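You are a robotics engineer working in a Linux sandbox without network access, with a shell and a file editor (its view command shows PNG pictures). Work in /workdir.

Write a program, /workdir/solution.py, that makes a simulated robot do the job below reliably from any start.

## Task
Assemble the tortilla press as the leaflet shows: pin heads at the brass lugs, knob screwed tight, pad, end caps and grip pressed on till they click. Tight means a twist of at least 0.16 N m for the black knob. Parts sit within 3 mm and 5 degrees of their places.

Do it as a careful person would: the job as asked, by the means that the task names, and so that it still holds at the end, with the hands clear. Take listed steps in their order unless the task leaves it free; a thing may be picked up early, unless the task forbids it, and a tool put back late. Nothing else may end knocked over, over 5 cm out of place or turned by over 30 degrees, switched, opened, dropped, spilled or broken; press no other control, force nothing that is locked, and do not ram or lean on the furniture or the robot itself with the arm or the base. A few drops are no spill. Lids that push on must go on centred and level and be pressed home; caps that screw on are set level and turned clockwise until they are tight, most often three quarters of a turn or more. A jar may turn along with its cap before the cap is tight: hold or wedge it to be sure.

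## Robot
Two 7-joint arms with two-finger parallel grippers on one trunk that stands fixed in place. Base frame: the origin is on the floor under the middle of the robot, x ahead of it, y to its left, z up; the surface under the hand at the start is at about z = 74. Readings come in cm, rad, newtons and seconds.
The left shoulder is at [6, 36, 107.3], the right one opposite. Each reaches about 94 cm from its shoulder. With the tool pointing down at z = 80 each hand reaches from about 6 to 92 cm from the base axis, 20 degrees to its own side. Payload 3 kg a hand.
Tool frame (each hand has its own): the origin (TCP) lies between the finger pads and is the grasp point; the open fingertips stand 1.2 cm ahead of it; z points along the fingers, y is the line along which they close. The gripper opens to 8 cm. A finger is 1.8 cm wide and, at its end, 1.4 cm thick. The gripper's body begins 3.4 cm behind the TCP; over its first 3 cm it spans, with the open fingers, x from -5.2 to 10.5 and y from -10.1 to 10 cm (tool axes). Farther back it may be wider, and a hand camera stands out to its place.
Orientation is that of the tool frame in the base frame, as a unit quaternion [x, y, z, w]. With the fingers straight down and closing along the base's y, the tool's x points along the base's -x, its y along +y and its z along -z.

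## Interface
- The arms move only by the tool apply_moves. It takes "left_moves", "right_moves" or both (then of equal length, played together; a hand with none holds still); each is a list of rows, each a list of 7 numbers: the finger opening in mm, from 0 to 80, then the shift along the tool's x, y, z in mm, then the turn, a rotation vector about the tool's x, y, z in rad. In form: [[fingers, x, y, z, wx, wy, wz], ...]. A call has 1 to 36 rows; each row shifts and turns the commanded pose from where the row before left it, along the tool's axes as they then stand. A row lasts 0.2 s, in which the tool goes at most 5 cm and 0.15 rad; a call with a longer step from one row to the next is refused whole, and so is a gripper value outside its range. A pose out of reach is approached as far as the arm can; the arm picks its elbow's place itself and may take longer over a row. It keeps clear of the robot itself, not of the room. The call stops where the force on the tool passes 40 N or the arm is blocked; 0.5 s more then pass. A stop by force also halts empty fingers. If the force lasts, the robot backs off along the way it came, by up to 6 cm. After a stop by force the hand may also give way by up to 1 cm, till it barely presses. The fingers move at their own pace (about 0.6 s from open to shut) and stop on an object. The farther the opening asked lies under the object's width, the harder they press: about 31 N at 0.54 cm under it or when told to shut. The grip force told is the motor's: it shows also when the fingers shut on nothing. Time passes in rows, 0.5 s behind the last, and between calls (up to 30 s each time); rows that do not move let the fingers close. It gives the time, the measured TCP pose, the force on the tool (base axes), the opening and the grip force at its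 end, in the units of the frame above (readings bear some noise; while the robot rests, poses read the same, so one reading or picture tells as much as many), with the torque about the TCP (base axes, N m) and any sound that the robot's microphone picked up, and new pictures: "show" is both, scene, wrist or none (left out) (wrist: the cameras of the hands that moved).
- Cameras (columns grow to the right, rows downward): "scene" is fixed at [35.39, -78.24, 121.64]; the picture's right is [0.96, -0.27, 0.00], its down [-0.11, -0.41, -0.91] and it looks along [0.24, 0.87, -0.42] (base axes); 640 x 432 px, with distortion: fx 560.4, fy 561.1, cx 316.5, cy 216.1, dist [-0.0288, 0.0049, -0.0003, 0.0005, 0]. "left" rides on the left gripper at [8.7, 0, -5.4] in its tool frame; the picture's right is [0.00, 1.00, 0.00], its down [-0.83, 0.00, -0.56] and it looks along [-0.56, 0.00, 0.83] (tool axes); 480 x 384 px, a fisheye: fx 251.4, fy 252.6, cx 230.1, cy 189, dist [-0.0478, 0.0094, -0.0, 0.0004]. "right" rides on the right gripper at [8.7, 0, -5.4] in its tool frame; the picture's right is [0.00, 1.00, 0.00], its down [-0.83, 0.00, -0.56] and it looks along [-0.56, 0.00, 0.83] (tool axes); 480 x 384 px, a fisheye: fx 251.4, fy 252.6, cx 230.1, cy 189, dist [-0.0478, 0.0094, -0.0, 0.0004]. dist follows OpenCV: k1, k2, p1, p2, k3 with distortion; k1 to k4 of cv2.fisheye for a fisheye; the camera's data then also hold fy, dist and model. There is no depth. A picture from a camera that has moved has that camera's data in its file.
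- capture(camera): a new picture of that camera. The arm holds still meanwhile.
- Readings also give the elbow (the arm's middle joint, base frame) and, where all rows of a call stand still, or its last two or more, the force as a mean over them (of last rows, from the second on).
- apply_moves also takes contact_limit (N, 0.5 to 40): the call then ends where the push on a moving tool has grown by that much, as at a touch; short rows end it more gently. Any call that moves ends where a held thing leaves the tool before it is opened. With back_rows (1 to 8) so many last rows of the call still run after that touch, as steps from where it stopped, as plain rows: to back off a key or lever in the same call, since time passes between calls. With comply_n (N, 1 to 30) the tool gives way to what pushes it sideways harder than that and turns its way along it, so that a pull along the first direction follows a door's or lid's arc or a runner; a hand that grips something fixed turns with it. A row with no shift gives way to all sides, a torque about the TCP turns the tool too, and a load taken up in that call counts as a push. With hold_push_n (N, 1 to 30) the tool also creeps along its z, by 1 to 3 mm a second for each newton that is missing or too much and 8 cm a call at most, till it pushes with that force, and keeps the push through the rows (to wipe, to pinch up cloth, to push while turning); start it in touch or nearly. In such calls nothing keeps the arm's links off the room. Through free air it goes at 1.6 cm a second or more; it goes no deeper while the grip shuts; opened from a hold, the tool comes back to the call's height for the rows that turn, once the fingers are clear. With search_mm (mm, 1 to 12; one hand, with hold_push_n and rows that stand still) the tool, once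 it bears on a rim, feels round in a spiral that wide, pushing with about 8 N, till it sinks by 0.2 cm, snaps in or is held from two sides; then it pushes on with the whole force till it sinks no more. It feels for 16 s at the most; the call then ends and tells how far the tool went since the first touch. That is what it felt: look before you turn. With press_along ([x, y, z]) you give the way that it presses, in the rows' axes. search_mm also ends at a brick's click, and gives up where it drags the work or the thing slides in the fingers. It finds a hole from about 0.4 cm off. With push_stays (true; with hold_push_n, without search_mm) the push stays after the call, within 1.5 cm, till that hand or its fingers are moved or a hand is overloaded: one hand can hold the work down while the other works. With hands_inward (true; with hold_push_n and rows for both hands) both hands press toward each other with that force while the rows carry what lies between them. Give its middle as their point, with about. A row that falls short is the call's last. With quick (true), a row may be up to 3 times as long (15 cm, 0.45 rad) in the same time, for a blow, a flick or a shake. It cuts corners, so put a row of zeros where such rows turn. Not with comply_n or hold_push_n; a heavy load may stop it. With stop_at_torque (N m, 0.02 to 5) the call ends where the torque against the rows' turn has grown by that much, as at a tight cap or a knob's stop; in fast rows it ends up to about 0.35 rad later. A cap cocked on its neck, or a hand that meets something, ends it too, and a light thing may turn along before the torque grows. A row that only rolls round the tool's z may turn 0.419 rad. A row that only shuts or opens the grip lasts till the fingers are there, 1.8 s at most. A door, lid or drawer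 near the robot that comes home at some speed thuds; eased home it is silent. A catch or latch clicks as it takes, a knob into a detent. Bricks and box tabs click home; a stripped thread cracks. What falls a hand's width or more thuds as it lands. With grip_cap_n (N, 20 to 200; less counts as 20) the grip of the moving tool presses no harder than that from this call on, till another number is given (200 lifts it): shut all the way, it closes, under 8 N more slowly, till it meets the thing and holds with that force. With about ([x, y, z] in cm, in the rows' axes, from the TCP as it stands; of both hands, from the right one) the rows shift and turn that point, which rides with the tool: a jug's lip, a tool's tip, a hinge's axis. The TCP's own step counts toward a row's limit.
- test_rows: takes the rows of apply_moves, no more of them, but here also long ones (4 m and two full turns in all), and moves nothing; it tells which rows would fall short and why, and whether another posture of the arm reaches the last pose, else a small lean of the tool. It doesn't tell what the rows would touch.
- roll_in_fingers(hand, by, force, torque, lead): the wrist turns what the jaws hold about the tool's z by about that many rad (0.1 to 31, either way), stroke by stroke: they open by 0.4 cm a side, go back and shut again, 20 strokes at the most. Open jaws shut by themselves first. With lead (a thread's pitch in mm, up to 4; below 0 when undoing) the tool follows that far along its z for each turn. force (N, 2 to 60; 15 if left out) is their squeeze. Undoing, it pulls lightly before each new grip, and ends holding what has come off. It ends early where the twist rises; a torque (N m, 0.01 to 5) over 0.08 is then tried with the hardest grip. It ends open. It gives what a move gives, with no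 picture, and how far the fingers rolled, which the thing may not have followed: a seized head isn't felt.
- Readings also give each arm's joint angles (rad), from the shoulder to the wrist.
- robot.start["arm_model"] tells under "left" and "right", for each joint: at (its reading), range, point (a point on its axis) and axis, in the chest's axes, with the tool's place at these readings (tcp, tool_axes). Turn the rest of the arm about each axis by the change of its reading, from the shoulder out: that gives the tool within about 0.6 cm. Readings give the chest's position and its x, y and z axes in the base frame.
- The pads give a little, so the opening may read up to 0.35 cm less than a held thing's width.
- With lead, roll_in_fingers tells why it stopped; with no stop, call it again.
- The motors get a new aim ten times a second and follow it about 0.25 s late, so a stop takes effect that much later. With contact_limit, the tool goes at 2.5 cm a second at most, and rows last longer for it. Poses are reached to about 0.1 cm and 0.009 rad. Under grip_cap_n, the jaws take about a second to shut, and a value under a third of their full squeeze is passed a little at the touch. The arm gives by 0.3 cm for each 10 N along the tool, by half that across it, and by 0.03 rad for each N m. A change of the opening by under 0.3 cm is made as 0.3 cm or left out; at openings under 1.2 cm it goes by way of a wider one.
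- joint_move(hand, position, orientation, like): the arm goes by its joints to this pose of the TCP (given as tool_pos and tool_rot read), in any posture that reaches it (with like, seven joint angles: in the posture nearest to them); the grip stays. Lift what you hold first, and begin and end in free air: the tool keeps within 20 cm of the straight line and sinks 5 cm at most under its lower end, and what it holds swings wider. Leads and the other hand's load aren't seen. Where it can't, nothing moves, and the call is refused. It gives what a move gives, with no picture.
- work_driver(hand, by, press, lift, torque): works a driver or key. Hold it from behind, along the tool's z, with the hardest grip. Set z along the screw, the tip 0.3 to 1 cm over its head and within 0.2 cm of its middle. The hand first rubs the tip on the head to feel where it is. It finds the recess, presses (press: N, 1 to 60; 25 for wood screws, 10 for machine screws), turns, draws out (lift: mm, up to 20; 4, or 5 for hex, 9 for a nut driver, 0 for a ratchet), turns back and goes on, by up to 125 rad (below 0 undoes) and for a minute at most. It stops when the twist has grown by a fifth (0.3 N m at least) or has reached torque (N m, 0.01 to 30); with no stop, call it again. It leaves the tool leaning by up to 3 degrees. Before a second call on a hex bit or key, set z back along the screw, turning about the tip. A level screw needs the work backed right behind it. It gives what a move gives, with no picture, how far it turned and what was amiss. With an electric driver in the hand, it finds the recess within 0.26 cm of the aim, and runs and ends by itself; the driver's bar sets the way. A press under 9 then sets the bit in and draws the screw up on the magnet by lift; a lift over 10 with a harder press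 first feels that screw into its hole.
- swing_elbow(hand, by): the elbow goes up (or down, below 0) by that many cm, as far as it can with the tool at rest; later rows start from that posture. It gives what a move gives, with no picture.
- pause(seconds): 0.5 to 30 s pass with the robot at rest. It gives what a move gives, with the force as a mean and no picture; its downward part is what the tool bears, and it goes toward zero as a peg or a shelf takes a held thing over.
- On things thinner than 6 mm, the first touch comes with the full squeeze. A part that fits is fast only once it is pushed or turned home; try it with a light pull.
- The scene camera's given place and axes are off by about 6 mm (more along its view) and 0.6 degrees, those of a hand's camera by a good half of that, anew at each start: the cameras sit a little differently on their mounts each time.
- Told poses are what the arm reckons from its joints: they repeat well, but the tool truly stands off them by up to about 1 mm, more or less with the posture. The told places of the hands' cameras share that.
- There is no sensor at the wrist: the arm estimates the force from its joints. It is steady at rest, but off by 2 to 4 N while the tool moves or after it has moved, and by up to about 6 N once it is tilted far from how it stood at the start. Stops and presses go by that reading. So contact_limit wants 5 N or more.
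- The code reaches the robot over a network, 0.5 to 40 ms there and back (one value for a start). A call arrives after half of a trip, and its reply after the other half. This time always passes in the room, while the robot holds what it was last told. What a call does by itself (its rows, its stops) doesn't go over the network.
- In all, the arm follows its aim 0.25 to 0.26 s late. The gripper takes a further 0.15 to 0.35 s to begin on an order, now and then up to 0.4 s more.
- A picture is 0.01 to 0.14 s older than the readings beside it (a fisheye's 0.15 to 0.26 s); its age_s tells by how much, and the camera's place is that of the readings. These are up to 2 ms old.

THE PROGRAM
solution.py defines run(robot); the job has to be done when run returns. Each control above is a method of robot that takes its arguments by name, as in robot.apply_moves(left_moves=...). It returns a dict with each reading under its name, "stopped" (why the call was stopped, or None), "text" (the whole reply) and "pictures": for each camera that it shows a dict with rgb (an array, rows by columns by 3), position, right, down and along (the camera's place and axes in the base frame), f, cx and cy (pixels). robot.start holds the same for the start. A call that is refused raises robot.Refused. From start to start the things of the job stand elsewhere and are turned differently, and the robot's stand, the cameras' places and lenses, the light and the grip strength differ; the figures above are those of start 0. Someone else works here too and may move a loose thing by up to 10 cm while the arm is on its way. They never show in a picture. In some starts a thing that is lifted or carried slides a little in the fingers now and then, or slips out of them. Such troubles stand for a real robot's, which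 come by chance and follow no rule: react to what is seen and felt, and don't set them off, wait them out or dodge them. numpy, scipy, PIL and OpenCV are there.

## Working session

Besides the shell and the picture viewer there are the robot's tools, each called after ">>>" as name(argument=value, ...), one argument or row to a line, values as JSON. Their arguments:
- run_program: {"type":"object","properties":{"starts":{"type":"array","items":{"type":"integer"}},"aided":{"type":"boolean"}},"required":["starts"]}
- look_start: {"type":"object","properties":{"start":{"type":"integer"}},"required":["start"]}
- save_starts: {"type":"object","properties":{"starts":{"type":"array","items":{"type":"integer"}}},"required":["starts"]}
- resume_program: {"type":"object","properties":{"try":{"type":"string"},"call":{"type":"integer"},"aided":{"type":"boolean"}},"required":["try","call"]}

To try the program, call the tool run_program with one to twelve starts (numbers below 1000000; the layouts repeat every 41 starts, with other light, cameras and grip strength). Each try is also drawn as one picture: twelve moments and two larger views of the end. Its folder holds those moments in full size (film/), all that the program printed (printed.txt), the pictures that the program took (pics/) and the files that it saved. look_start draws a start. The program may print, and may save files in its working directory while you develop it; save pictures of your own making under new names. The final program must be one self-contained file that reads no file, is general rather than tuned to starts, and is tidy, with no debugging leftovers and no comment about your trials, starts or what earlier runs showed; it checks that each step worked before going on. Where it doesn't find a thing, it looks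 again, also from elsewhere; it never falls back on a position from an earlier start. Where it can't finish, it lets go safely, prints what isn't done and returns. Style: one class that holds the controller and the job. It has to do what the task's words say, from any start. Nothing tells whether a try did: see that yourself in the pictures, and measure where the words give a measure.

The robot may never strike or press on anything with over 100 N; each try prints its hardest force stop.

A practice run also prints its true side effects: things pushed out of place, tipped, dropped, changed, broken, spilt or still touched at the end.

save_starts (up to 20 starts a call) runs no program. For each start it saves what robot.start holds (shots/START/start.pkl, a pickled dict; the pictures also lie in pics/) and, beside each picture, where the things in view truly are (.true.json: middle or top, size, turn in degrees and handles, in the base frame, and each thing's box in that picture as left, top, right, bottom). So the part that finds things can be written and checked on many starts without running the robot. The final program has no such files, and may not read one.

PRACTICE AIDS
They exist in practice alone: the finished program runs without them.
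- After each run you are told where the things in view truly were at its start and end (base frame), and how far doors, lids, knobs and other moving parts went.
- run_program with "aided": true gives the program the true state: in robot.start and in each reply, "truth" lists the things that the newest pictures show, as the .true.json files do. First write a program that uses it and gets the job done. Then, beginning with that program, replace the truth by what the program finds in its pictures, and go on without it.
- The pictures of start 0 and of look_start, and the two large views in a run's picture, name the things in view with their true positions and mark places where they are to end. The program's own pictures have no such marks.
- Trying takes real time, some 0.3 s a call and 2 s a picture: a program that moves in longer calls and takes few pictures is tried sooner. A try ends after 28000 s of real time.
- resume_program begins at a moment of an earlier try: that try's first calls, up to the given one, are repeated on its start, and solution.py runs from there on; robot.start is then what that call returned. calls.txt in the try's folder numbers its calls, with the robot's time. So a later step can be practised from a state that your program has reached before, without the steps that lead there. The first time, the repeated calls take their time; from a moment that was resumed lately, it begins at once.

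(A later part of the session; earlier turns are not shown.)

```bash
cd /workdir; for r in 033_12 033_35; do echo == $r; ./lg $r | awk '/do_step 8/{f=1} f' | grep -E "hold|short_by|cl[0-9]|SETB|measure lever|measure grip|pick|put_down" | head -48 | cut -c1-170; done
```

```text
== 033_12
 > pick right grip @575
 .585 r cl9 at [ 73.93 -29.63 77.03] F [-1.2, 0.2, 2.0] op 4.11
 > put_down @587
 hold v104 share 0.81 [ 0.04 -0.02 0.02 -0.06 -0.34 -0.42] err [-0.17 0.01 -0.03] dyaw 0.3 tilt 90
 .592 r cl6 at [57.23 14.83 77.01] F [-1.0, 1.5, 2.2] op 2.59 TOUCH row 17
 .594 r cl7 at [57.2 14.82 80.56] F [0.9, 0.9, 1.8] op 3.48
 > pick left grip @605
 .613 l cl9 at [57.36 14.69 77.03] F [-0.4, 0.2, 3.6] op 4.11
 hold v108 share 0.68 [-0. -0. -0.04 -0.44 0.22 0.08] err [ 0.08 -0.12 0.06] dyaw 0.0 tilt 90
 measure lever v108 share 0.61 misfit [-0.14 0.03 -0.03 0.2 0.07 -0.28] err [-0.09 -0.1 -0.03] dyaw 0.1 tilt 90
 .621 l cl9 at [44.48 2.67 82.23] F [0.8, 0.7, 2.9] op 2.59
 hold v109 share 0.59 [-0.02 -0. 0.01 -0.8 0.4 0.07] err [ 0.01 -0.15 0.05] dyaw 0.0 tilt 90
 measure lever ['v108', 'v109'] share 0.62 misfit [-0.14 0.03 -0.04 0.2 0.05 -0.4 ] err [-0.09 -0.12 -0.04] dyaw -0.1 tilt 90
 short_by 4.28
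 .624 l cl6 at [46.64 2.22 82.28] F [-0.4, 0.4, 0.4] op 2.59
 .625 l cl6 at [47.96 2.03 82.3 ] F [-1.7, 0.9, 0.0] op 2.59
 .626 l cl6 at [49.64 1.68 82.26] F [-1.1, 0.7, 1.8] op 2.59
 short_by -0.10
 .630 r cl6 at [72.96 -2.87 81.32] F [0.2, 1.8, 1.8] op 1.48 TOUCH row 26
 short_by -0.10
 .631 l cl40 at [49.64 1.64 82.23] F [-2.4, 0.9, 1.5] op 2.59
 .632 l cl40 at [49.64 1.64 82.23] F [-2.2, 0.7, 1.5] op 2.59
 .633 l cl40 at [49.64 1.64 82.23] F [-2.2, 0.8, 1.4] op 2.59
 .634 l cl40 at [49.65 1.64 82.23] F [-2.3, 0.9, 1.5] op 2.59
 .635 l cl40 at [49.65 1.64 82.23] F [-2.1, 0.8, 1.4] op 2.59
 .636 l cl40 at [49.65 1.64 82.23] F [-2.1, 0.8, 1.2] op 2.59
 .637 l cl40 at [49.65 1.64 82.23] F [-2.2, 0.7, 1.4] op 2.59
 .638 l cl40 at [49.65 1.64 82.23] F [-2.2, 0.8, 1.5] op 2.59
 .639 l cl40 at [49.66 1.64 82.24] F [-2.1, 1.0, 1.4] op 2.59
 .640 l cl40 at [49.66 1.64 82.24] F [-2.0, 0.9, 1.3] op 2.59
 .641 l cl40 at [49.66 1.63 82.24] F [-2.2, 1.0, 1.3] op 2.59
 .642 l cl40 at [49.67 1.64 82.24] F [-2.3, 1.0, 1.5] op 2.59
 short_by -0.14
 !! SETBACK the grip didn't go home
 hold v110 share 0.69 [-0.05 -0. 0.01 -1. 0.06 0.14] err [ 0.09 -0.17 0.02] dyaw -0.0 tilt 90
 hold v111 share 0.63 [-0.05 0.01 0.02 -0.78 0.12 0.2 ] err [-0.05 -0.13 0.03] dyaw -0.1 tilt 91
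 hold v112 share 0.76 [-0.06 -0. 0.02 -0.98 -0.03 0.14] err [ 0.11 -0.09 0.06] dyaw 0.2 tilt 90
 measure lever v112 share 0.62 misfit [-0.06 -0. -0.04 0.2 0.06 -0.44] err [-0.1 -0.18 -0.04] dyaw -0.2 tilt 90
 .662 l cl9 at [44.53 2.66 82.25] F [0.5, 1.2, 2.9] op 2.59
 hold v113 share 0.61 [-0.07 -0. 0.04 -1.21 0.04 0.05] err [ 0.12 -0.16 0.03] dyaw 0.2 tilt 90
 measure lever ['v112', 'v113'] share 0.62 misfit [-0.07 -0. -0.04 0.21 0.07 -0.52] err [-0.13 -0.21 -0.04] dyaw -0.4 tilt 90
 short_by 4.29
 .669 l cl6 at [46.65 2.26 82.28] F [-1.4, 0.1, 2.0] op 2.59
 .670 l cl6 at [48.15 2.02 82.31] F [-0.9, 0.0, -0.3] op 2.59
 .671 l cl6 at [49.7 1.77 82.27] F [-1.8, 0.8, 0.6] op 2.59
 short_by -0.11
 .675 r cl6 at [72.97 -2.9 81.38] F [0.2, 0.6, 1.0] op 1.48 TOUCH row 27
 short_by -0.10
== 033_35
 > pick right grip @628
 .634 r cl9 at [ 75.49 -36.98 76.98] F [-0.2, 1.7, -2.6] op 4.1
 > put_down @636
 hold v113 share 0.70 [ 0.01 -0.01 0.03 -0.22 0.29 0.02] err [-0.13 0.11 -0.01] dyaw -0.2 tilt 90
 .641 r cl6 at [ 57.29 -18.45 76.97] F [0.6, -0.8, -1.4] op 2.56 TOUCH row 17
 .643 r cl7 at [ 57.31 -18.56 80.51] F [0.5, 1.3, -1.5] op 3.46
 > pick left grip @649
 .658 l cl9 at [ 57.25 -18.61 76.95] F [1.3, -0.8, -0.2] op 4.1
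 hold v117 share 0.73 [-0.01 -0.03 0.25 -0.72 -4.19 -0.09] err [ 0.12 -0.05 0.02] dyaw 0.0 tilt 94
 measure lever v117 share 0.61 misfit [-0.12 0.04 -0.08 0.16 0.05 0.07] err [ 0.04 0.08 -0.08] dyaw -0.2 tilt 90
 .666 l cl9 at [45.66 0.28 82.41] F [0.5, -0.1, -1.4] op 2.56
 hold v118 share 0.69 [-0. -0.02 0.31 -1.05 -2.33 -0.18] err [ 0.14 -0.01 -0.06] dyaw -0.0 tilt 87
 measure lever ['v117', 'v118'] share 0.57 misfit [-0.03 0.03 -0.07 0.16 0.09 0.12] err [ 0.14 0.06 -0.07] dyaw -0.1 tilt 90
 short_by 4.29
 .669 l cl6 at [47.92 -0.39 82.64] F [1.2, -0.1, -1.7] op 2.56
 .670 l cl6 at [49.27 -0.8 82.51] F [0.7, -0.9, -1.0] op 2.56
 .671 l cl6 at [50.71 -1.11 82.64] F [-2.0, -0.4, -0.1] op 2.56
 short_by 0.08
 .675 r cl6 at [73.49 -7.37 81.44] F [1.8, 1.3, -0.6] op 1.54
 short_by 0.06
 .676 l cl40 at [50.71 -1.17 82.6 ] F [-3.1, -0.5, -0.1] op 2.56
 .677 l cl40 at [50.71 -1.17 82.6 ] F [-3.2, -0.4, -0.2] op 2.56
 .678 l cl40 at [50.71 -1.17 82.6 ] F [-3.1, -0.5, -0.2] op 2.56
 .679 l cl40 at [50.71 -1.18 82.6 ] F [-3.2, -0.4, -0.3] op 2.56
 .680 l cl40 at [50.71 -1.18 82.6 ] F [-3.1, -0.4, -0.2] op 2.56
 .681 l cl40 at [50.71 -1.18 82.6 ] F [-3.1, -0.7, -0.2] op 2.56
 .682 l cl40 at [50.74 -1.13 82.54] F [-3.0, 0.1, -0.1] op 2.56
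 .683 l cl40 at [50.74 -1.13 82.54] F [-2.9, -0.2, 0.0] op 2.56
 .684 l cl40 at [50.74 -1.13 82.54] F [-3.1, 0.0, 0.1] op 2.56
 .685 l cl40 at [50.74 -1.13 82.54] F [-3.0, 0.0, 0.0] op 2.56
 .686 l cl40 at [50.74 -1.13 82.54] F [-2.8, -0.1, 0.0] op 2.56
 .687 l cl40 at [50.74 -1.13 82.54] F [-2.8, -0.1, -0.1] op 2.56
 .688 l cl40 at [50.75 -1.13 82.55] F [-2.9, 0.0, 0.1] op 2.56
 short_by 0.04
 !! SETBACK the grip didn't go home
 hold v119 share 0.74 [ 0. -0.02 0.31 -1.19 -2.28 -0.15] err [ 0.13 -0.03 -0.03] dyaw -0.0 tilt 92
 hold v120 share 0.63 [ 0.01 -0.02 0.3 -0.86 -2.49 -0.19] err [-0.14 0.04 0. ] dyaw 0.2 tilt 91
 hold v121 share 0.76 [ 0.01 -0.02 0.31 -1.11 -2.36 -0.22] err [ 0.08 -0.04 -0.03] dyaw 0.3 tilt 91
 measure lever v121 share 0.65 misfit [-0.13 0.08 -0.06 0.16 0.12 -0.01] err [ 0.11 0.01 -0.06] dyaw 0.3 tilt 90
 .708 l cl9 at [45.74 0.37 82.59] F [1.5, -1.1, 0.3] op 2.56
 hold v122 share 0.69 [ 0. -0.02 0.32 -1.32 -2.23 -0.23] err [ 0.14 -0.11 -0.02] dyaw 0.2 tilt 89
 measure lever ['v121', 'v122'] share 0.63 misfit [-0.14 0.07 -0.05 0.16 0.14 0.04] err [ 0.11 0.05 -0.05] dyaw 0.5 tilt 90
 short_by 4.33
 .711 l cl6 at [47.84 -0.21 82.66] F [0.1, -2.1, -0.6] op 2.56
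 .712 l cl6 at [49.2 -0.68 82.55] F [0.2, -1.1, 0.2] op 2.56
 .713 l cl6 at [50.75 -1.06 82.58] F [-1.9, 1.0, -1.4] op 2.56
 short_by -0.06
 .717 r cl6 at [73.49 -7.51 81.49] F [2.1, 0.4, -0.3] op 1.54 TOUCH row 27
```

```bash
cd /workdir; grep -n -E "^ *\.(62[4-9]|63[0-3]) " runs/033_start12/log.txt | cut -c1-330; ls runs/033_start12 | grep -v "^v" ; sed -n 624,633p runs/033_start12/calls.txt | cut -c1-400; ./lg 033_12 | awk '/do_step 8/{f=1} f' | tail -42 | cut -c1-150
```

```text
524:   .624 l apply {'contact_limit': 6} at [46.64  2.22 82.28] F [-0.4, 0.4, 0.4] op 2.59
525:   .625 l apply {'contact_limit': 6} at [47.96  2.03 82.3 ] F [-1.7, 0.9, 0.0] op 2.59
526:   .626 l apply {'contact_limit': 6} at [49.64  1.68 82.26] F [-1.1, 0.7, 1.8] op 2.59
528:  .628 r joint t 1244 elbow [ 32. -23. 122.] q3 0.01 at [73.75 -2.96 88.52] F [-1.1, 0.5, 2.5] op 1.48
529:  .630 r apply {'contact_limit': 6} at [72.96 -2.87 81.32] F [0.2, 1.8, 1.8] op 1.48 stopped in row 26 (right hand): the force on the tool changed by as much as was asked; the commanded pose now lies on the row's line, as far along as 
531:  .631 l apply {'contact_limit': 40} at [49.64  1.64 82.23] F [-2.4, 0.9, 1.5] op 2.59
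532:  .632 l apply {'contact_limit': 40} at [49.64  1.64 82.23] F [-2.2, 0.7, 1.5] op 2.59
533:  .633 l apply {'contact_limit': 40} at [49.64  1.64 82.23] F [-2.2, 0.8, 1.4] op 2.59
calls.txt
film
film.png
log.txt
pics
printed.txt
solution.py
624 1233.4 s apply_moves
625 1236.5 s apply_moves
626 1239.8 s apply_moves
627 1241.0 s apply_moves
628 1244.4 s joint_move
629 1245.3 s apply_moves
630 1251.2 s apply_moves
631 1252.9 s apply_moves
632 1255.0 s apply_moves
633 1257.8 s apply_moves
 .841 l cl40 at [49.76 1.47 82.11] F [-10.3, 2.6, 1.7] op 2.59
 .842 l cl40 at [49.76 1.45 82.1 ] F [-10.2, 2.6, 1.9] op 2.59
 .843 l cl40 at [49.77 1.45 82.1 ] F [-10.0, 2.6, 1.5] op 2.59
 .844 l cl40 at [49.77 1.45 82.1 ] F [-10.0, 2.3, 1.7] op 2.59
 short_by -0.09
 !! SETBACK the grip didn't go home
> recover @846
 > locate press @847
 hold v132 share 0.68 [-0.07 -0.01 -0.09 -1.25 0.92 0.14] err [ 0.1 -0.14 -0. ] dyaw 0.1 tilt 90
 hold v133 share 0.61 [-0.08 0.01 -0.07 -1.05 0.77 0.12] err [-0.11 -0.12 0.05] dyaw -0.7 tilt 90
 find press v133 | share 0.57 at [60.87 -0.49 75.4 ] h -11 up 1.00 err [-0.03 -0.09 0. ] dyaw 0.1 tilt 0
> do_step 8 grip @858
 > line_up grip @858
 hold v134 share 0.75 [-0.09 -0. -0.07 -1.32 0.69 0.08] err [ 0.05 -0.08 -0.02] dyaw 0.0 tilt 90
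 measure lid v134 share 0.57 misfit [ 0.19 -0.09 -0.13 0.11 0.4 0.01] err [-0.04 -0.2 -0.12] dyaw 0.0 tilt 0
 measure lever v134 share 0.62 misfit [-0.29 -0.08 -0.02 0.02 0.03 -0.41] err [-0.13 -0.18 -0.02] dyaw -0.4 tilt 90
 press v134 share 0.60 at [60.77 -0.55] -11.0 err [-0.13 -0.15 0. ] dyaw 0.0 tilt 0
 .864 l cl9 at [44.36 2.73 82.17] F [0.1, 0.1, 2.7] op 2.59
 hold v135 share 0.61 [-0.1 -0. -0.05 -1.48 0.79 -0.02] err [ 0.08 -0.08 0.05] dyaw -0.2 tilt 90
 measure lid ['v134', 'v135'] share 0.52 misfit [ 0.19 -0.08 -0.15 0.11 0.47 0.03] err [-0.05 -0.2 -0.14] dyaw 0.0 tilt 0
 measure lever ['v134', 'v135'] share 0.62 misfit [-0.29 -0.08 -0.02 0.02 0.02 -0.47] err [-0.14 -0.19 -0.02] dyaw -0.5 tilt 90
 press ['v134', 'v135'] share 0.59 at [60.76 -0.57] -11.0 err [-0.14 -0.17 0. ] dyaw -0.0 tilt 0
 > press_grip grip @866
 > slide_in grip @866
 short_by 4.32
 .867 l cl6 at [46.48 2.21 82.22] F [-0.4, 1.0, 0.8] op 2.59
 .868 l cl6 at [48.05 1.93 82.29] F [-1.8, 0.4, 0.5] op 2.59
 .869 l cl6 at [49.58 1.65 82.28] F [-0.1, 0.1, 0.6] op 2.59
 short_by -0.14
 .873 r cl6 at [73.09 -3.01 81.39] F [1.8, 1.5, 0.8] op 1.55 TOUCH row 27
 short_by -0.13
 .874 l cl40 at [49.81 1.6 82.21] F [-9.2, 1.6, 1.4] op 2.59
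 .875 l cl40 at [49.91 1.51 82.16] F [-13.5, 4.1, 3.2] op 2.59 heard: snap
 fingers l 3.3 3.29
 .878 l cl7 at [50.36 1.45 85.77] F [0.5, -0.1, 0.5] op 3.29
 > inspect grip @878
 measure lid ['v136', 'v137'] share 0.57 misfit [ 0.11 -0.11 -0.2 0.19 0.59 0.23] err [ 0.03 -0.2 -0.18] dyaw 0.2 tilt 0
 measure lever ['v136', 'v137'] share 0.70 misfit [ 0.02 -0.06 -0.11 0.02 -0.22 -0.08] err [ 0.03 -0.11 -0.11] dyaw -0.2 tilt 90
 press ['v136', 'v137'] share 0.48 at [60.92 -0.55] -11.1 err [ 0.02 -0.15 0. ] dyaw -0.1 tilt 0
 measure grip ['v136', 'v137'] share 0.57 misfit [-0.07 -0.02 -0.01 -0.34 0.43 0.22] err [ 0.04 -0.06 -0.06] dyaw 0.1 tilt 90
> withdraw @889
calls 893 views 137 clock 1918.9 real 2935
```

```bash
cd /workdir; grep -n -E "^ *\.(64[0-4]) " runs/033_start12/log.txt | cut -c1-330; grep -h -o -E "op [0-9.]+ .*" runs/03[23]*/log.txt | cut -d' ' -f3- | sed -e 's/[0-9.]\+/N/g' | sort | uniq -c | sort -rn | cut -c1-220 | head -20; grep -n -B3 -A3 "held up" runs/033_start9/log.txt runs/033_start2/log.txt | cut -c1-330
```

```text
540:  .640 l apply {'contact_limit': 40} at [49.66  1.64 82.24] F [-2.0, 0.9, 1.3] op 2.59
541:  .641 l apply {'contact_limit': 40} at [49.66  1.63 82.24] F [-2.2, 1.0, 1.3] op 2.59
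542:  .642 l apply {'contact_limit': 40} at [49.67  1.64 82.24] F [-2.3, 1.0, 1.5] op 2.59
     84 stopped in row N (right hand): the force on the tool changed by as much as was asked; the commanded pose now lies on the row's line, as far along as t
     84 fingers rolled: N strokes: N
     78 stopped in row N (right hand): the force on the tool changed by as much as was asked; the commanded pose now lies on the row's line, as far along as 
     58 stopped in row N (left hand): the force on the tool changed by as much as was asked; the commanded pose now lies on the row's line, as far along as t
     54 heard: snap
     21 fingers rolled: N strokes: N stopped: the twist at the wrist rose to the torque asked for
      9 stopped in row N (right hand): the held thing left the tool; the commanded pose is now the measured one
      8 the left tool went since the first touch: [-N, N, -N] heard: snap stopped in row N (left hand): it sank and bears again, or is held from two sides; the commanded pose is now the measured one
      8 the left tool went since the first touch: [-N, -N, N] stopped in row N (left hand): it sank and bears again, or is held from two sides; the commanded pose is now the measured one
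      5 the left tool went since the first touch: [-N, N, -N]
      5 stopped in row N (left hand): the held thing left the tool; the commanded pose is now the measured one
      5 stopped in row N (left hand): the force on the tool changed by as much as was asked; the commanded pose now lies on the row's line, as far along as th
      3 the right tool went since the first touch: [N, N, -N] heard: snap stopped in row N (right hand): it sank and bears again, or is held from two sides; the commanded pose is now the measured one
      3 the right tool went since the first touch: [-N, -N, -N] heard: snap stopped in row N (right hand): it sank and bears again, or is held from two sides; the commanded pose is now the measured one
      3 the left tool went since the first touch: [N, N, -N] heard: snap stopped in row N (left hand): it sank and bears again, or is held from two sides; the commanded pose is now the measured one
      3 stopped in row N (right hand): the force on the tool passed its limit at N N (the readings are from after the stop); the commanded pose is now the me
      2 the right tool went since the first touch: [N, -N, -N] heard: snap stopped in row N (right hand): it sank and bears again, or is held from two sides; the commanded pose is now the measured one
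      2 the left tool went since the first touch: [N, N, -N] stopped in row N (left hand): it sank and bears again, or is held from two sides; the commanded pose is now the measured one
      2 the left tool went since the first touch: [-N, N, -N] stopped in row N (left hand): it sank and bears again, or is held from two sides; the commanded pose is now the measured one
      2 the left tool went since the first touch: [-N, -N, -N] stopped in row N (left hand): it sank and bears again, or is held from two sides; the commanded pose is now the measured one
runs/033_start9/log.txt-150-  short_by -0.38
runs/033_start9/log.txt-151- short_by -0.38
runs/033_start9/log.txt-152- .183 r apply {} at [42.96  3.03 79.93] F [-0.7, -0.3, 2.7] op 2.42 stopped in row 1 (right hand): the force on the tool passed its limit at 40 N (the readings are from after the stop); the commanded pose is now the me
runs/033_start9/log.txt:153: !! SETBACK the right arm was held up
runs/033_start9/log.txt-154-> recover @183
runs/033_start9/log.txt-155- fingers r 2.8 2.83
runs/033_start9/log.txt-156- .185 r apply {'contact_limit': 7} at [42.91  3.05 83.47] F [-0.5, -0.1, 0.7] op 2.83
--
runs/033_start2/log.txt-91-  short_by 0.12
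runs/033_start2/log.txt-92- short_by 0.12
runs/033_start2/log.txt-93- .115 r apply {} at [62.3 -3.  79.8] F [2.4, -1.0, 1.5] op 2.35 stopped in row 1 (right hand): the force on the tool passed its limit at 40 N (the readings are from after the stop); the commanded pose is now the me
runs/033_start2/log.txt:94: !! SETBACK the right arm was held up
runs/033_start2/log.txt-95-> recover @115
runs/033_start2/log.txt-96- fingers r 2.8 2.73
runs/033_start2/log.txt-97- .117 r apply {'contact_limit': 7} at [62.3  -3.08 83.27] F [0.9, -0.1, -1.9] op 2.78
```

View /workdir/runs/033_start12/film.png

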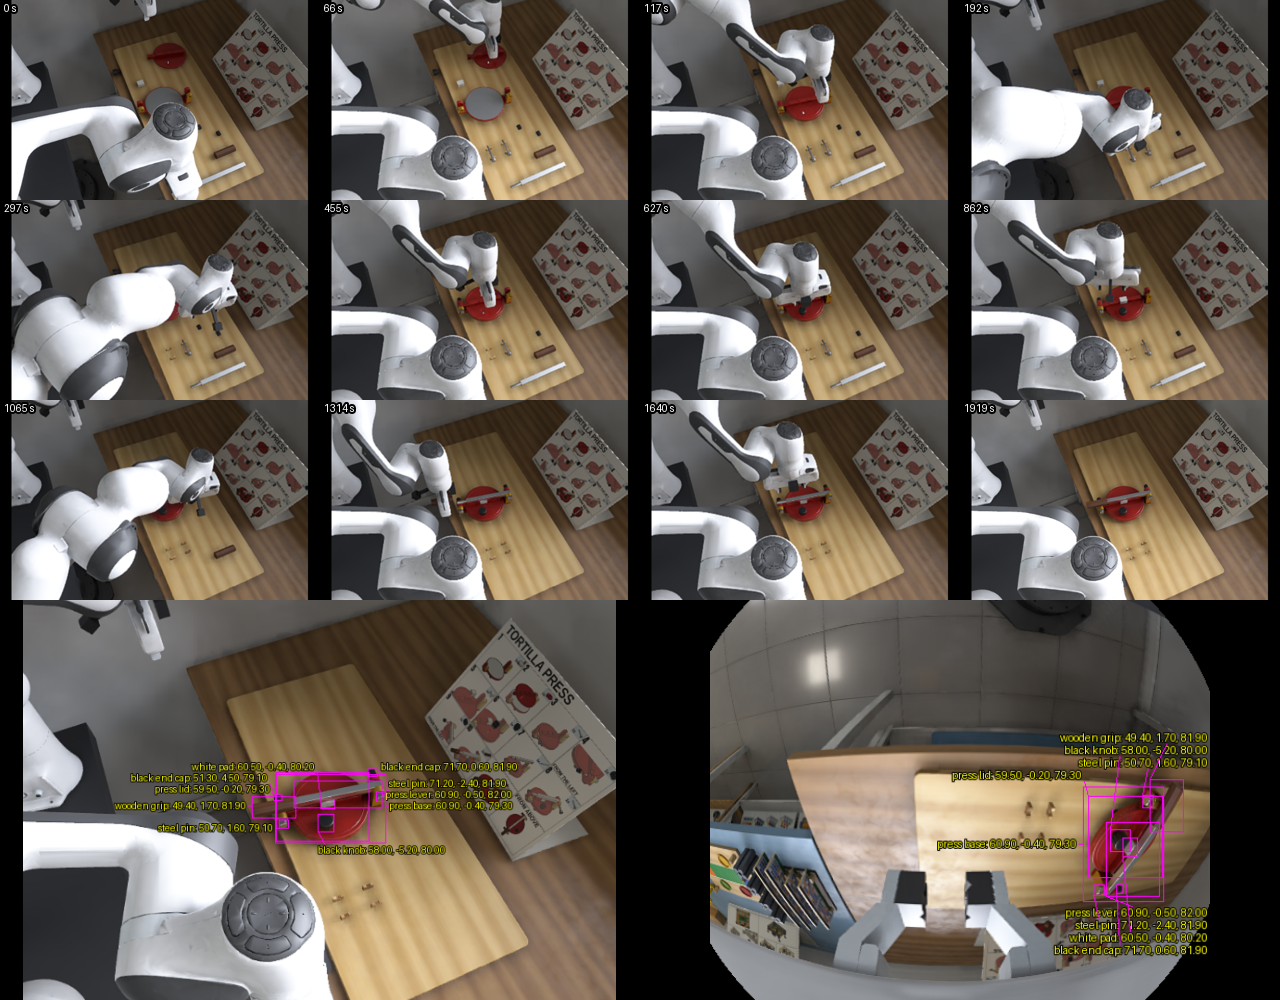

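```bash
cd /workdir; grep -v "joint t" runs/033_start9/log.txt | grep -B16 -A12 "held up" | sed 's/  */ /g' | cut -c1-170; echo ======; grep -v "joint t" runs/033_start2/log.txt | grep -B18 -A22 "held up" | sed 's/  */ /g'| cut -c1-170
```

```text
 fingers r 0.0 1.75
 > line_up cap @171
 hold v030 share 0.72 [ 0.03 -0. -0.01 -0.02 0.97 -0.04] err [0.05 0.16 0.04] dyaw -146.6 tilt 90
 measure lid ['v030'] share 0.62 misfit [ 0.1 0.03 -0.04 0.19 0.14 -0.04] err [ 0.05 0. -0.04] dyaw -0.7 tilt 0
 press ['v030'] share 0.63 at [53.71 5.06] 28.4 err [0.11 0.06 0.01] dyaw -0.6 tilt 0
 .177 r apply {'contact_limit': 9} at [41.76 5.31 79.82] F [-0.4, 0.1, 1.8] op 1.71
 hold v031 share 0.70 [ 0.03 0. -0.03 -0.07 1.51 -0.04] err [0.05 0.13 0.06] dyaw -107.4 tilt 89
 measure lid ['v030', 'v031'] share 0.61 misfit [ 0.07 0.02 -0.04 0.29 0.13 -0.3 ] err [ 0.04 0. -0.04] dyaw -1.0 tilt 0
 press ['v030', 'v031'] share 0.59 at [53.72 5.07] 28.3 err [0.12 0.07 0.01] dyaw -0.7 tilt 0
 > slip_on cap @179
 .181 r apply {'contact_limit': 6} at [42.99 3.04 79.92] F [-0.9, 0.3, 1.5] op 1.71
 hold v032 share 0.57 [ 0.03 -0. -0.03 -0.05 1.46 -0.04] err [0.08 0.07 0.05] dyaw -86.8 tilt 88
 measure pin ['v032'] share 0.59 misfit [-0.31 -0.01 -0.02 0.01 0.3 -0.11] err [0.13 0.04 0.12] dyaw 179.2 tilt 90
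 short_by -0.38
 short_by -0.38
 .183 r apply {} at [42.96 3.03 79.93] F [-0.7, -0.3, 2.7] op 2.42 stopped in row 1 (right hand): the force on the tool passed its limit at 40 N (the readings are from af
 !! SETBACK the right arm was held up
> recover @183
 fingers r 2.8 2.83
 .185 r apply {'contact_limit': 7} at [42.91 3.05 83.47] F [-0.5, -0.1, 0.7] op 2.83
 > locate press @185
 find press v034 | share 0.58 at [53.81 5.05 75.4 ] h 29 up 1.00 err [0.21 0.05 0. ] dyaw -0.1 tilt 0
> do_step 2 cap @196
 > inspect cap @196
 measure lid ['v035', 'v036'] share 0.59 misfit [ 0.18 -0.05 0. 0.26 0.01 -0.2 ] err [0.05 0.05 0. ] dyaw 0.4 tilt 0
 press ['v035', 'v036'] share 0.60 at [53.7 5.04] 28.6 err [0.1 0.04 0.01] dyaw -0.4 tilt 0
 measure cap ['v035', 'v036'] share 0.49 misfit [ 0.38 0.01 -0. 0.01 -0.02 -0. ] err [-0.01 0.01 0.08] dyaw -27.4 tilt 90
 > click_cap cap @204
 measure lid ['v037'] share 0.54 misfit [ 0.17 -0.11 0.01 0.3 0.04 -0.38] err [0.1 0.07 0.01] dyaw -0.2 tilt 0
======
 measure lid ['v019', 'v020'] share 0.58 misfit [-0.02 -0.03 -0.06 -0.19 0.22 -0.01] err [-0.01 -0.01 -0.05] dyaw -0.2 tilt 0
 press ['v019', 'v020'] share 0.71 at [56.8 6.37] 103.8 err [ 0. -0.03 0.01] dyaw -0.2 tilt 0
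 home_in r [ 0.04 0.04 0.1 -0.07 0.19 -0.12]
 > thread_pin pin @108
 short_by 6.14
 > slide_in pin @109
 short_by 6.12
 .110 r apply {'contact_limit': 6} at [66.91 -1.81 79.76] F [1.9, -0.2, -2.0] op 1.67
 .111 r apply {'contact_limit': 6} at [65.36 -2.21 79.73] F [2.5, -0.2, -0.6] op 1.67
 .112 r apply {'contact_limit': 6} at [64.03 -2.55 79.77] F [1.9, -0.8, -0.6] op 1.67
 .113 r apply {'contact_limit': 6} at [62.3 -3. 79.76] F [6.0, 0.8, -1.2] op 1.67
 short_by 0.04
 hold v021 share 0.49 [ 0.02 0.01 -0.1 -0.02 0.8 -0.18] err [ 0.05 0.01 -0.02] dyaw 179.9 tilt 90
 measure lid ['v021'] share 0.57 misfit [-0.09 -0.1 0.02 -0.02 -0.04 -0.45] err [ 0.11 -0.05 0.02] dyaw -0.7 tilt 0
 press ['v021'] share 0.62 at [56.74 6.39] 103.8 err [-0.06 -0.01 0.01] dyaw -0.2 tilt 0
 short_by 0.12
 short_by 0.12
 .115 r apply {} at [62.3 -3. 79.8] F [2.4, -1.0, 1.5] op 2.35 stopped in row 1 (right hand): the force on the tool passed its limit at 40 N (the readings are from after 
 !! SETBACK the right arm was held up
> recover @115
 fingers r 2.8 2.73
 .117 r apply {'contact_limit': 7} at [62.3 -3.08 83.27] F [0.9, -0.1, -1.9] op 2.78
 > locate press @117
 find press v023 | share 0.53 at [56.61 6.57 75.4 ] h 105 up 1.00 err [-0.09 0.17 0.01] dyaw 0.8 tilt 0
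> do_step 1 pin @128
 > inspect pin @128
 measure lid ['v024', 'v025'] share 0.60 misfit [ 0.15 0.09 0.03 0.09 -0. 0.48] err [ 0.09 -0.07 0.03] dyaw 0.3 tilt 0
 press ['v024', 'v025'] share 0.61 at [56.84 6.37] 103.9 err [ 0.14 -0.03 0.01] dyaw -0.1 tilt 0
 measure pin ['v024', 'v025'] share 0.45 misfit [-0.07 -0.16 0.1 0.02 0.06 -0.38] err [0.05 0.11 0.25] dyaw 179.5 tilt 90
 > set_right lid @136
 measure lid ['v026'] share 0.63 misfit [0.12 0.1 0.02 0.19 0.05 0.42] err [ 0.1 -0.12 0.02] dyaw 0.2 tilt 0
 press ['v026'] share 0.57 at [56.86 6.36] 103.8 err [ 0.16 -0.04 0.01] dyaw -0.2 tilt 0
 measure lid ['v026'] share 0.63 misfit [0.11 0.11 0.01 0.26 0.09 0.42] err [ 0.11 -0.12 0.01] dyaw 0.2 tilt 0
 .142 l apply {'contact_limit': 9} at [55.9 10.34 80.53] F [-1.1, -0.2, -0.1] op 3.97
 fingers l 0.0 1.59
 .144 l apply {'contact_limit': 9} at [55.89 10.29 80.53] F [-1.0, 0.6, 0.3] op 1.59
 fingers l 2.5 2.48
 .146 l apply {'contact_limit': 7} at [55.87 10.26 84.01] F [-1.1, -0.2, -1.8] op 2.48
 > inspect lid @146
 measure lid ['v027', 'v028'] share 0.59 misfit [ 0.11 0.02 0.05 0.09 -0.1 -0.01] err [ 0.05 -0.04 0.05] dyaw -0.3 tilt 0
 press ['v027', 'v028'] share 0.57 at [56.83 6.34] 103.7 err [ 0.13 -0.06 0.01] dyaw -0.3 tilt 0
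```

```bash
cd /workdir; ./lg 033_7 | awk '/do_step 3/{f=1} f' | head -24 | cut -c1-170; echo =====; ./lg 033_36 | awk '/do_step 2/{f=1} f' | head -32 | cut -c1-170
```

```text
> do_step 3 pad @189
 > locate pad @189
 find pad v039 | share 0.70 at [31.99 8.48 75.15] h 81 up -0.00 err [-0.05 0.01 0.05] dyaw -57.1 tilt 90
 > tip_over pad @200
 > move_aside pad @200
 > pick right pad @200
 track pad v040 share 0.66 err [-0.03 0.05 0.05] dyaw -57.4 tilt 90
 home_in r [ 0.05 0.02 -0.07 0. -0. -0.09]
 .213 r cl9 at [31.18 9.38 76.63] F [3.2, -1.4, 2.8] op 4.5 TOUCH row 8
 !! SETBACK the fingers met something on the way down
> recover @213
 fingers r 4.9 4.9
 .215 r cl7 at [31.15 9.33 80.15] F [2.8, -1.1, 1.2] op 4.9
 > locate press @215
 find press v042 | share 0.66 at [ 43.4 -11.25 75.4 ] h 81 up 1.00 err [-0. 0.05 0.01] dyaw 0.5 tilt 0
> do_step 3 pad @223
 > locate pad @223
 find pad v044 | share 0.69 at [31.99 8.46 75.15] h -140 up 0.00 err [-0.06 -0.01 0.05] dyaw -57.2 tilt 90
 > tip_over pad @234
 > move_aside pad @234
 > pick right pad @234
 track pad v045 share 0.66 err [-0.04 0.07 0.05] dyaw -57.2 tilt 90
 .245 r cl9 at [31.31 9.32 76.64] F [1.2, -4.1, 1.5] op 4.5 TOUCH row 7
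 !! SETBACK the fingers met something on the way down
=====
> do_step 2 cap @105
 > locate cap @105
 find cap v022 | share 0.70 at [ 75.12 -17.01 76.2 ] h -87 up 1.00 err [-0.08 -0.03 -0. ] dyaw 92.3 tilt 90
 > pick right cap @116
 track cap v023 share 0.74 err [-0.06 -0.05 -0. ] dyaw 89.9 tilt 90
 .122 r cl9 at [ 75.16 -16.92 76.83] F [-0.5, 0.7, 2.4] op 3.2
 fingers r 0.0 1.76
 > line_up cap @124
 hold v024 share 0.75 [-0.04 -0. -0.07 -0.04 0.77 -0.02] err [-0.04 -0.04 0.01] dyaw -100.7 tilt 90
 measure lid v024 share 0.68 misfit [ 0.04 0.04 -0.11 0.14 0.12 0.17] err [-0.03 0.05 -0.11] dyaw 0.4 tilt 0
 press v024 share 0.73 at [57.93 1.5 ] -8.7 err [-0.07 -0. 0. ] dyaw 0.3 tilt 0
 .130 r cl9 at [48.56 8.89 79.82] F [-1.4, 2.5, 0.5] op 1.51
 hold v025 share 0.13 [-0.04 -0. -0.07 -0.04 0.77 -0.02] err [-0.04 -0.06 0.7 ] dyaw -178.7 tilt 89
 measure lid ['v024', 'v025'] share 0.64 misfit [ 0.02 0.04 -0.1 0.19 0.24 0.1 ] err [-0.02 0.05 -0.09] dyaw 0.4 tilt 0
 press ['v024', 'v025'] share 0.65 at [57.95 1.5 ] -8.7 err [-0.05 -0. 0. ] dyaw 0.3 tilt 0
 > slip_on cap @132
 .134 r cl6 at [48.22 6.28 79.83] F [0.1, 0.4, 0.1] op 1.51
 hold v026 share 0.10 [-0.04 -0. -0.07 -0.04 0.77 -0.02] err [-0.01 -0.03 0.62] dyaw -178.7 tilt 89
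 measure pin v026 share 0.54 misfit [-1.4 0.04 -0.13 0.08 -0.45 0.52] err [-0.07 0. -0.06] dyaw 174.8 tilt 88
 short_by -0.35
 .137 r cl6 at [46.94 -1.09 79.78] F [-0.2, 0.3, 1.6] op 1.51 TOUCH row 30
 > line_up cap @138
 hold v027 share 0.27 [-0.04 -0. -0.07 -0.04 0.77 -0.02] err [-0.09 -0.08 0.65] dyaw -179.7 tilt 90
 measure lid v027 share 0.67 misfit [ 0.04 0.04 -0.11 0.19 0.22 0.21] err [ 0.02 0.04 -0.1 ] dyaw 0.5 tilt 0
 press v027 share 0.69 at [57.97 1.49] -8.7 err [-0.03 -0.01 0. ] dyaw 0.3 tilt 0
 .142 r cl9 at [48.59 8.78 79.77] F [-1.4, 2.3, 2.0] op 1.51
 hold v028 share 0.12 [-0.04 -0. -0.07 -0.04 0.77 -0.02] err [-0.04 -0.03 0.59] dyaw -178.7 tilt 89
 measure lid ['v027', 'v028'] share 0.62 misfit [ 0.03 0.04 -0.1 0.2 0.12 0.2 ] err [-0.02 0.05 -0.1 ] dyaw 0.4 tilt 0
 press ['v027', 'v028'] share 0.61 at [57.95 1.49] -8.8 err [-0.05 -0.01 0. ] dyaw 0.2 tilt 0
 .146 r cl6 at [48.17 6.31 80. ] F [0.2, 2.5, 0.0] op 1.51
 hold v029 share 0.13 [-0.04 -0. -0.07 -0.04 0.77 -0.02] err [-0.06 -0.1 0.69] dyaw -178.7 tilt 89
 measure pin v029 share 0.53 misfit [-1.37 0. -0.13 0.08 -0.74 1.17] err [-0.16 0.03 -0.05] dyaw 174.4 tilt 88
```

```bash
cd /workdir; ./lg 033_33 | awk '/do_step 5/{f=1} f' | grep -v "measure lid" | head -100 | cut -c1-160
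```

```text
> do_step 5 lever @630
 > place_base @630
 > locate lever @630
 find lever v108 | share 0.63 at [ 65.85 -39.96 76.2 ] h -2 up 1.00 err [-0.05 0.04 -0. ] dyaw -0.1 tilt 90
 > pick right lever @638
 track lever v109 share 0.65 err [-0.08 0.1 -0. ] dyaw -0.3 tilt 90
 .645 r cl9 at [ 68.76 -39.97 76.79] F [1.4, -0.7, 2.3] op 3.12
 fingers r 0.0 1.58
 > line_up lever @647
 .648 r apply {} at [ 68.76 -39.97 87.43] F [3.4, -0.6, -0.9] op 0.0 stopped in row 3 (right hand): the held thing left the tool; the commanded pose is now the 
 !! SETBACK a part slipped out of the fingers
> recover @648
 fingers r 0.9 1.0
 .650 r cl7 at [ 68.73 -40.03 90.96] F [3.2, -0.3, -1.3] op 1.0
 > locate press @650
 find press v111 | share 0.59 at [60.96 -8.43 75.4 ] h 27 up 1.00 err [0.06 0.07 0. ] dyaw 0.0 tilt 0
> do_step 5 lever @658
 > place_base @658
 > locate lever @658
 find lever v113 | share 0.58 at [ 66.21 -39.77 76.2 ] h -0 up 1.00 err [ 0.01 0.03 -0. ] dyaw -0.1 tilt 90
 > pick right lever @666
 track lever v114 share 0.64 err [-0.02 0.08 -0. ] dyaw 0.0 tilt 90
 .670 r cl9 at [ 69.2 -39.75 76.71] F [2.1, -0.2, 2.6] op 3.06
 fingers r 0.0 1.58
 > line_up lever @672
 !! SETBACK a part slipped out of the fingers
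> recover @674
 fingers r 0.9 1.0
 .676 r cl7 at [ 70.55 -34.4 92.26] F [2.3, -1.4, 0.0] op 1.0
 > locate press @676
 find press v116 | share 0.59 at [60.96 -8.44 75.4 ] h 27 up 1.00 err [0.06 0.06 0. ] dyaw 0.1 tilt 0
> do_step 5 lever @684
 > place_base @684
 > locate lever @684
 find lever v118 | share 0.53 at [ 66.67 -42.97 76.2 ] h -15 up 1.00 err [ 0.17 0.13 -0. ] dyaw 1.5 tilt 90
 find lever v120 | share 0.61 at [ 66.66 -43.04 76.2 ] h -14 up 1.00 err [ 0.16 0.06 -0. ] dyaw 1.9 tilt 90
 > pick right lever @698
 track lever v121 share 0.65 err [ 0.01 0.15 -0. ] dyaw 1.7 tilt 90
 .704 r cl9 at [ 69.46 -43.69 76.76] F [0.0, 0.4, 1.8] op 3.04
 fingers r 0.0 1.58
 > line_up lever @706
 hold v122 share 0.80 [ 0.04 0.01 0.25 -0.03 -1.97 0.22] err [-0.07 0.07 0.01] dyaw 91.0 tilt 93
 press v122 share 0.67 at [60.87 -8.48] 27.1 err [-0.03 0.02 0. ] dyaw 0.1 tilt 0
 .712 r cl9 at [63.64 -7.12 85.94] F [2.2, 1.4, 2.3] op 1.58
 hold v123 share 0.82 [ 0.04 0.01 0.23 -0.03 -2.09 0.2 ] err [-0.12 0.13 -0.06] dyaw 77.7 tilt 90
 press ['v122', 'v123'] share 0.69 at [60.86 -8.48] 27.1 err [-0.04 0.02 0. ] dyaw 0.1 tilt 0
 > lower lever @715
 .717 r cl7 at [63.62 -7.04 82.68] F [0.6, -2.5, 2.5] op 1.58 TOUCH row 18
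 short_by -0.09
 short_by -0.09
 fingers r 2.3 2.28
 .719 r cl7 at [63.59 -7.06 86.18] F [3.7, -1.1, -1.0] op 2.28
 > inspect lever @719
 measure lever ['v124', 'v125'] share 0.61 misfit [-0.03 -0.02 -0.1 -0. -0.25 -0.28] err [-0.07 0.05 -0.1 ] dyaw 89.8 tilt 90
 press ['v124', 'v125'] share 0.57 at [60.95 -8.41] 27.1 err [0.05 0.09 0. ] dyaw 0.1 tilt 0
 measure lever ['v124', 'v125'] share 0.64 misfit [-0.05 -0.01 -0.14 -0. -0.35 -0.38] err [-0.1 0.06 -0.14] dyaw 89.7 tilt 90
> do_step 6 pin @727
 > locate pin @727
 find pin v127 | share 0.57 at [ 59.72 -27.83 77. ] h 88 up 1.00 err [ 0.01 0.09 -0. ] dyaw 179.8 tilt 90
 > pick right pin @735
 track pin v128 share 0.51 err [ 0. 0.08 -0. ] dyaw 179.8 tilt 90
 home_in r [ 0.03 0.09 0.08 0.65 -0.17 0.1 ]
 .743 r cl9 at [ 59.69 -28.81 77.59] F [2.6, -1.4, 3.5] op 3.24
 fingers r 0.0 1.68
 > line_up pin @745
 hold v129 share 0.52 [-0.02 0. -0.07 -0.02 0.57 0.03] err [ 0.07 -0.01 -0.01] dyaw -179.9 tilt 90
 measure lever v129 share 0.69 misfit [-0.02 0.05 -0.13 0.01 -0.31 -0.21] err [-0.09 0.03 -0.13] dyaw 89.7 tilt 90
 press v129 share 0.64 at [60.95 -8.5 ] 26.9 err [ 0.05 -0. 0. ] dyaw -0.1 tilt 0
 .751 r cl9 at [ 74.77 -12.79 82.49] F [1.1, -1.0, 2.2] op 1.72
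 hold v130 share 0.51 [-0.02 0. -0.09 -0.01 0.61 0.04] err [-0.02 0.03 0.07] dyaw -177.1 tilt 91
 measure lever ['v129', 'v130'] share 0.69 misfit [-0.02 0.03 -0.1 0.03 -0.23 -0.11] err [-0.07 0.02 -0.1 ] dyaw 89.8 tilt 90
 press ['v129', 'v130'] share 0.67 at [60.96 -8.5 ] 26.9 err [0.06 0. 0. ] dyaw -0.1 tilt 0
 > thread_pin pin @754
 short_by 6.14
 > slide_in pin @755
 short_by 6.14
 .756 r cl6 at [ 73.79 -10.81 82.56] F [2.3, -1.0, 0.5] op 1.72
 .757 r cl6 at [ 73.6 -10.48 82.57] F [2.5, -1.4, 1.6] op 1.72 TOUCH row 8
 short_by 4.40
 short_by 4.40
 short_by 4.40
 > slide_in pin @758
 short_by 4.62
 .759 r cl6 at [ 73.66 -10.46 82.53] F [2.3, -2.3, 1.5] op 1.72 TOUCH row 7
 short_by 4.39
 short_by 4.39
 short_by 4.39
 > slide_in pin @760
 short_by 4.75
 .761 r cl6 at [ 73.59 -10.46 82.56] F [3.3, -1.0, 0.3] op 1.7 TOUCH row 7
 short_by 4.39
 short_by 4.39
 short_by 4.40
 > slide_in pin @762
 short_by 4.67
 .763 r cl6 at [ 73.65 -10.5 82.48] F [1.2, -3.2, 0.3] op 1.7 TOUCH row 6
 short_by 4.40
 short_by 4.40
 short_by 4.40
 > slide_in pin @764
```

```bash
cd /workdir
./lg 033_35 | awk '/do_step 8/{f=1} f' | grep -B6 -A1 "isn't where" | cut -c1-170 | head -50; ./lg 033_2 | grep -B6 -A5 "isn't where" | cut -c1-170;  ./lg 033_4 | grep -B5 -A4 "isn't where" | cut -c1-170; ./lg 033_6 | grep -B3 -A9 "isn't where" | cut -c1-170
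```

```text
 fingers l 3.5 3.46
 .783 l cl7 at [54.86 10.56 80.82] F [0.9, -0.9, -1.0] op 3.46
 > locate press @783
 find press v129 | share 0.48 at [60.94 -4.6 75.4 ] h -19 up 1.00 err [-0.56 -0.4 0.01] dyaw -4.2 tilt 0
> do_step 8 grip @794
 > set_right lid @794
 !! SETBACK the press isn't where it was
> recover @801
 > locate press @801
 find press v132 | share 0.49 at [60.96 -4.64 75.4 ] h -19 up 1.00 err [-0.54 -0.44 0.01] dyaw -4.3 tilt 0
> do_step 8 grip @812
 > set_right lid @812
 !! SETBACK the press isn't where it was
> recover @819
 > locate press @819
 find press v135 | share 0.48 at [60.94 -4.61 75.4 ] h -19 up 1.00 err [-0.56 -0.41 0.01] dyaw -4.2 tilt 0
> do_step 8 grip @830
 > set_right lid @830
 !! SETBACK the press isn't where it was
> recover @837
 > locate press @837
 find press v138 | share 0.49 at [60.92 -4.61 75.4 ] h -19 up 1.00 err [-0.58 -0.41 0.01] dyaw -4.2 tilt 0
> do_step 8 grip @848
 > set_right lid @848
 !! SETBACK the press isn't where it was
> withdraw @855
 > pick left knob @283
 track knob v052 share 0.70 err [ 0.08 0.02 -0.01] dyaw 1.7 tilt 0
 .289 l cl9 at [57.39 36.41 77.43] F [0.0, 1.0, 0.2] op 4.7
 fingers l 0.0 3.1
 > line_up knob @291
 hold v053 share 0.49 [-0. -0. 0.1 0.16 0.86 -0. ] err [ 0.03 -0.07 -0.09] dyaw 136.0 tilt 0
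 !! SETBACK the press isn't where it was
> recover @295
 > locate press @296
 hold v054 share 0.48 [ 0. -0. 0.09 0.24 0.85 -0. ] err [ 0.1 -0.03 -0.11] dyaw 135.8 tilt 0
 hold v055 share 0.52 [ 0. 0. 0.14 0.26 -0.96 0. ] err [ 0.05 0.1 -0.17] dyaw 135.6 tilt 0
 find press v055 | share 0.59 at [56.8 6.38 75.4 ] h 104 up 1.00 err [ 0.1 -0.02 0.01] dyaw -0.4 tilt 0
 .30 l cl15 at [52.26 0.43 77.66] F [1.4, 3.2, 5.4] op 4.3
 fingers l 6.3 6.3
 .32 l cl7 at [52.05 0.41 80.89] F [-0.6, 1.2, 0.7] op 6.3
 > locate press @32
 find press v008 | share 0.64 at [63.48 3.11 75.4 ] h 13 up 1.00 err [0.08 0.01 0. ] dyaw -0.3 tilt 0
 !! SETBACK the press isn't where it was
> recover @42
 > locate press @42
 find press v011 | share 0.65 at [59.11 -0.52 75.4 ] h 11 up 1.00 err [ 0.01 -0.02 0. ] dyaw -0.2 tilt 0
 find press v013 | share 0.67 at [59.07 -0.58 75.4 ] h 11 up 1.00 err [-0.03 -0.08 0.01] dyaw 0.3 tilt 0
 > locate lever @324
 find lever v056 | share 0.57 at [ 66.02 -42.11 76.2 ] h 0 up 1.00 err [ 0.12 -0.01 0. ] dyaw 0.4 tilt 90
 > pick right lever @332
 !! SETBACK the lever isn't where it was
> recover @336
 fingers r 3.5 3.49
 .338 r cl7 at [ 68.98 -42.06 87.73] F [-0.2, -0.7, -0.2] op 3.49
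 > locate press @338
 find press v059 | share 0.62 at [66.89 -8.73 75.4 ] h -31 up 1.00 err [-0.01 -0.03 0.01] dyaw 0.1 tilt 0
> do_step 5 lever @346
 > place_base @346
 > locate lever @346
 find lever v061 | share 0.56 at [ 58.43 -44.89 76.2 ] h 0 up 1.00 err [ 0.03 0.01 -0. ] dyaw -0.8 tilt 90
```

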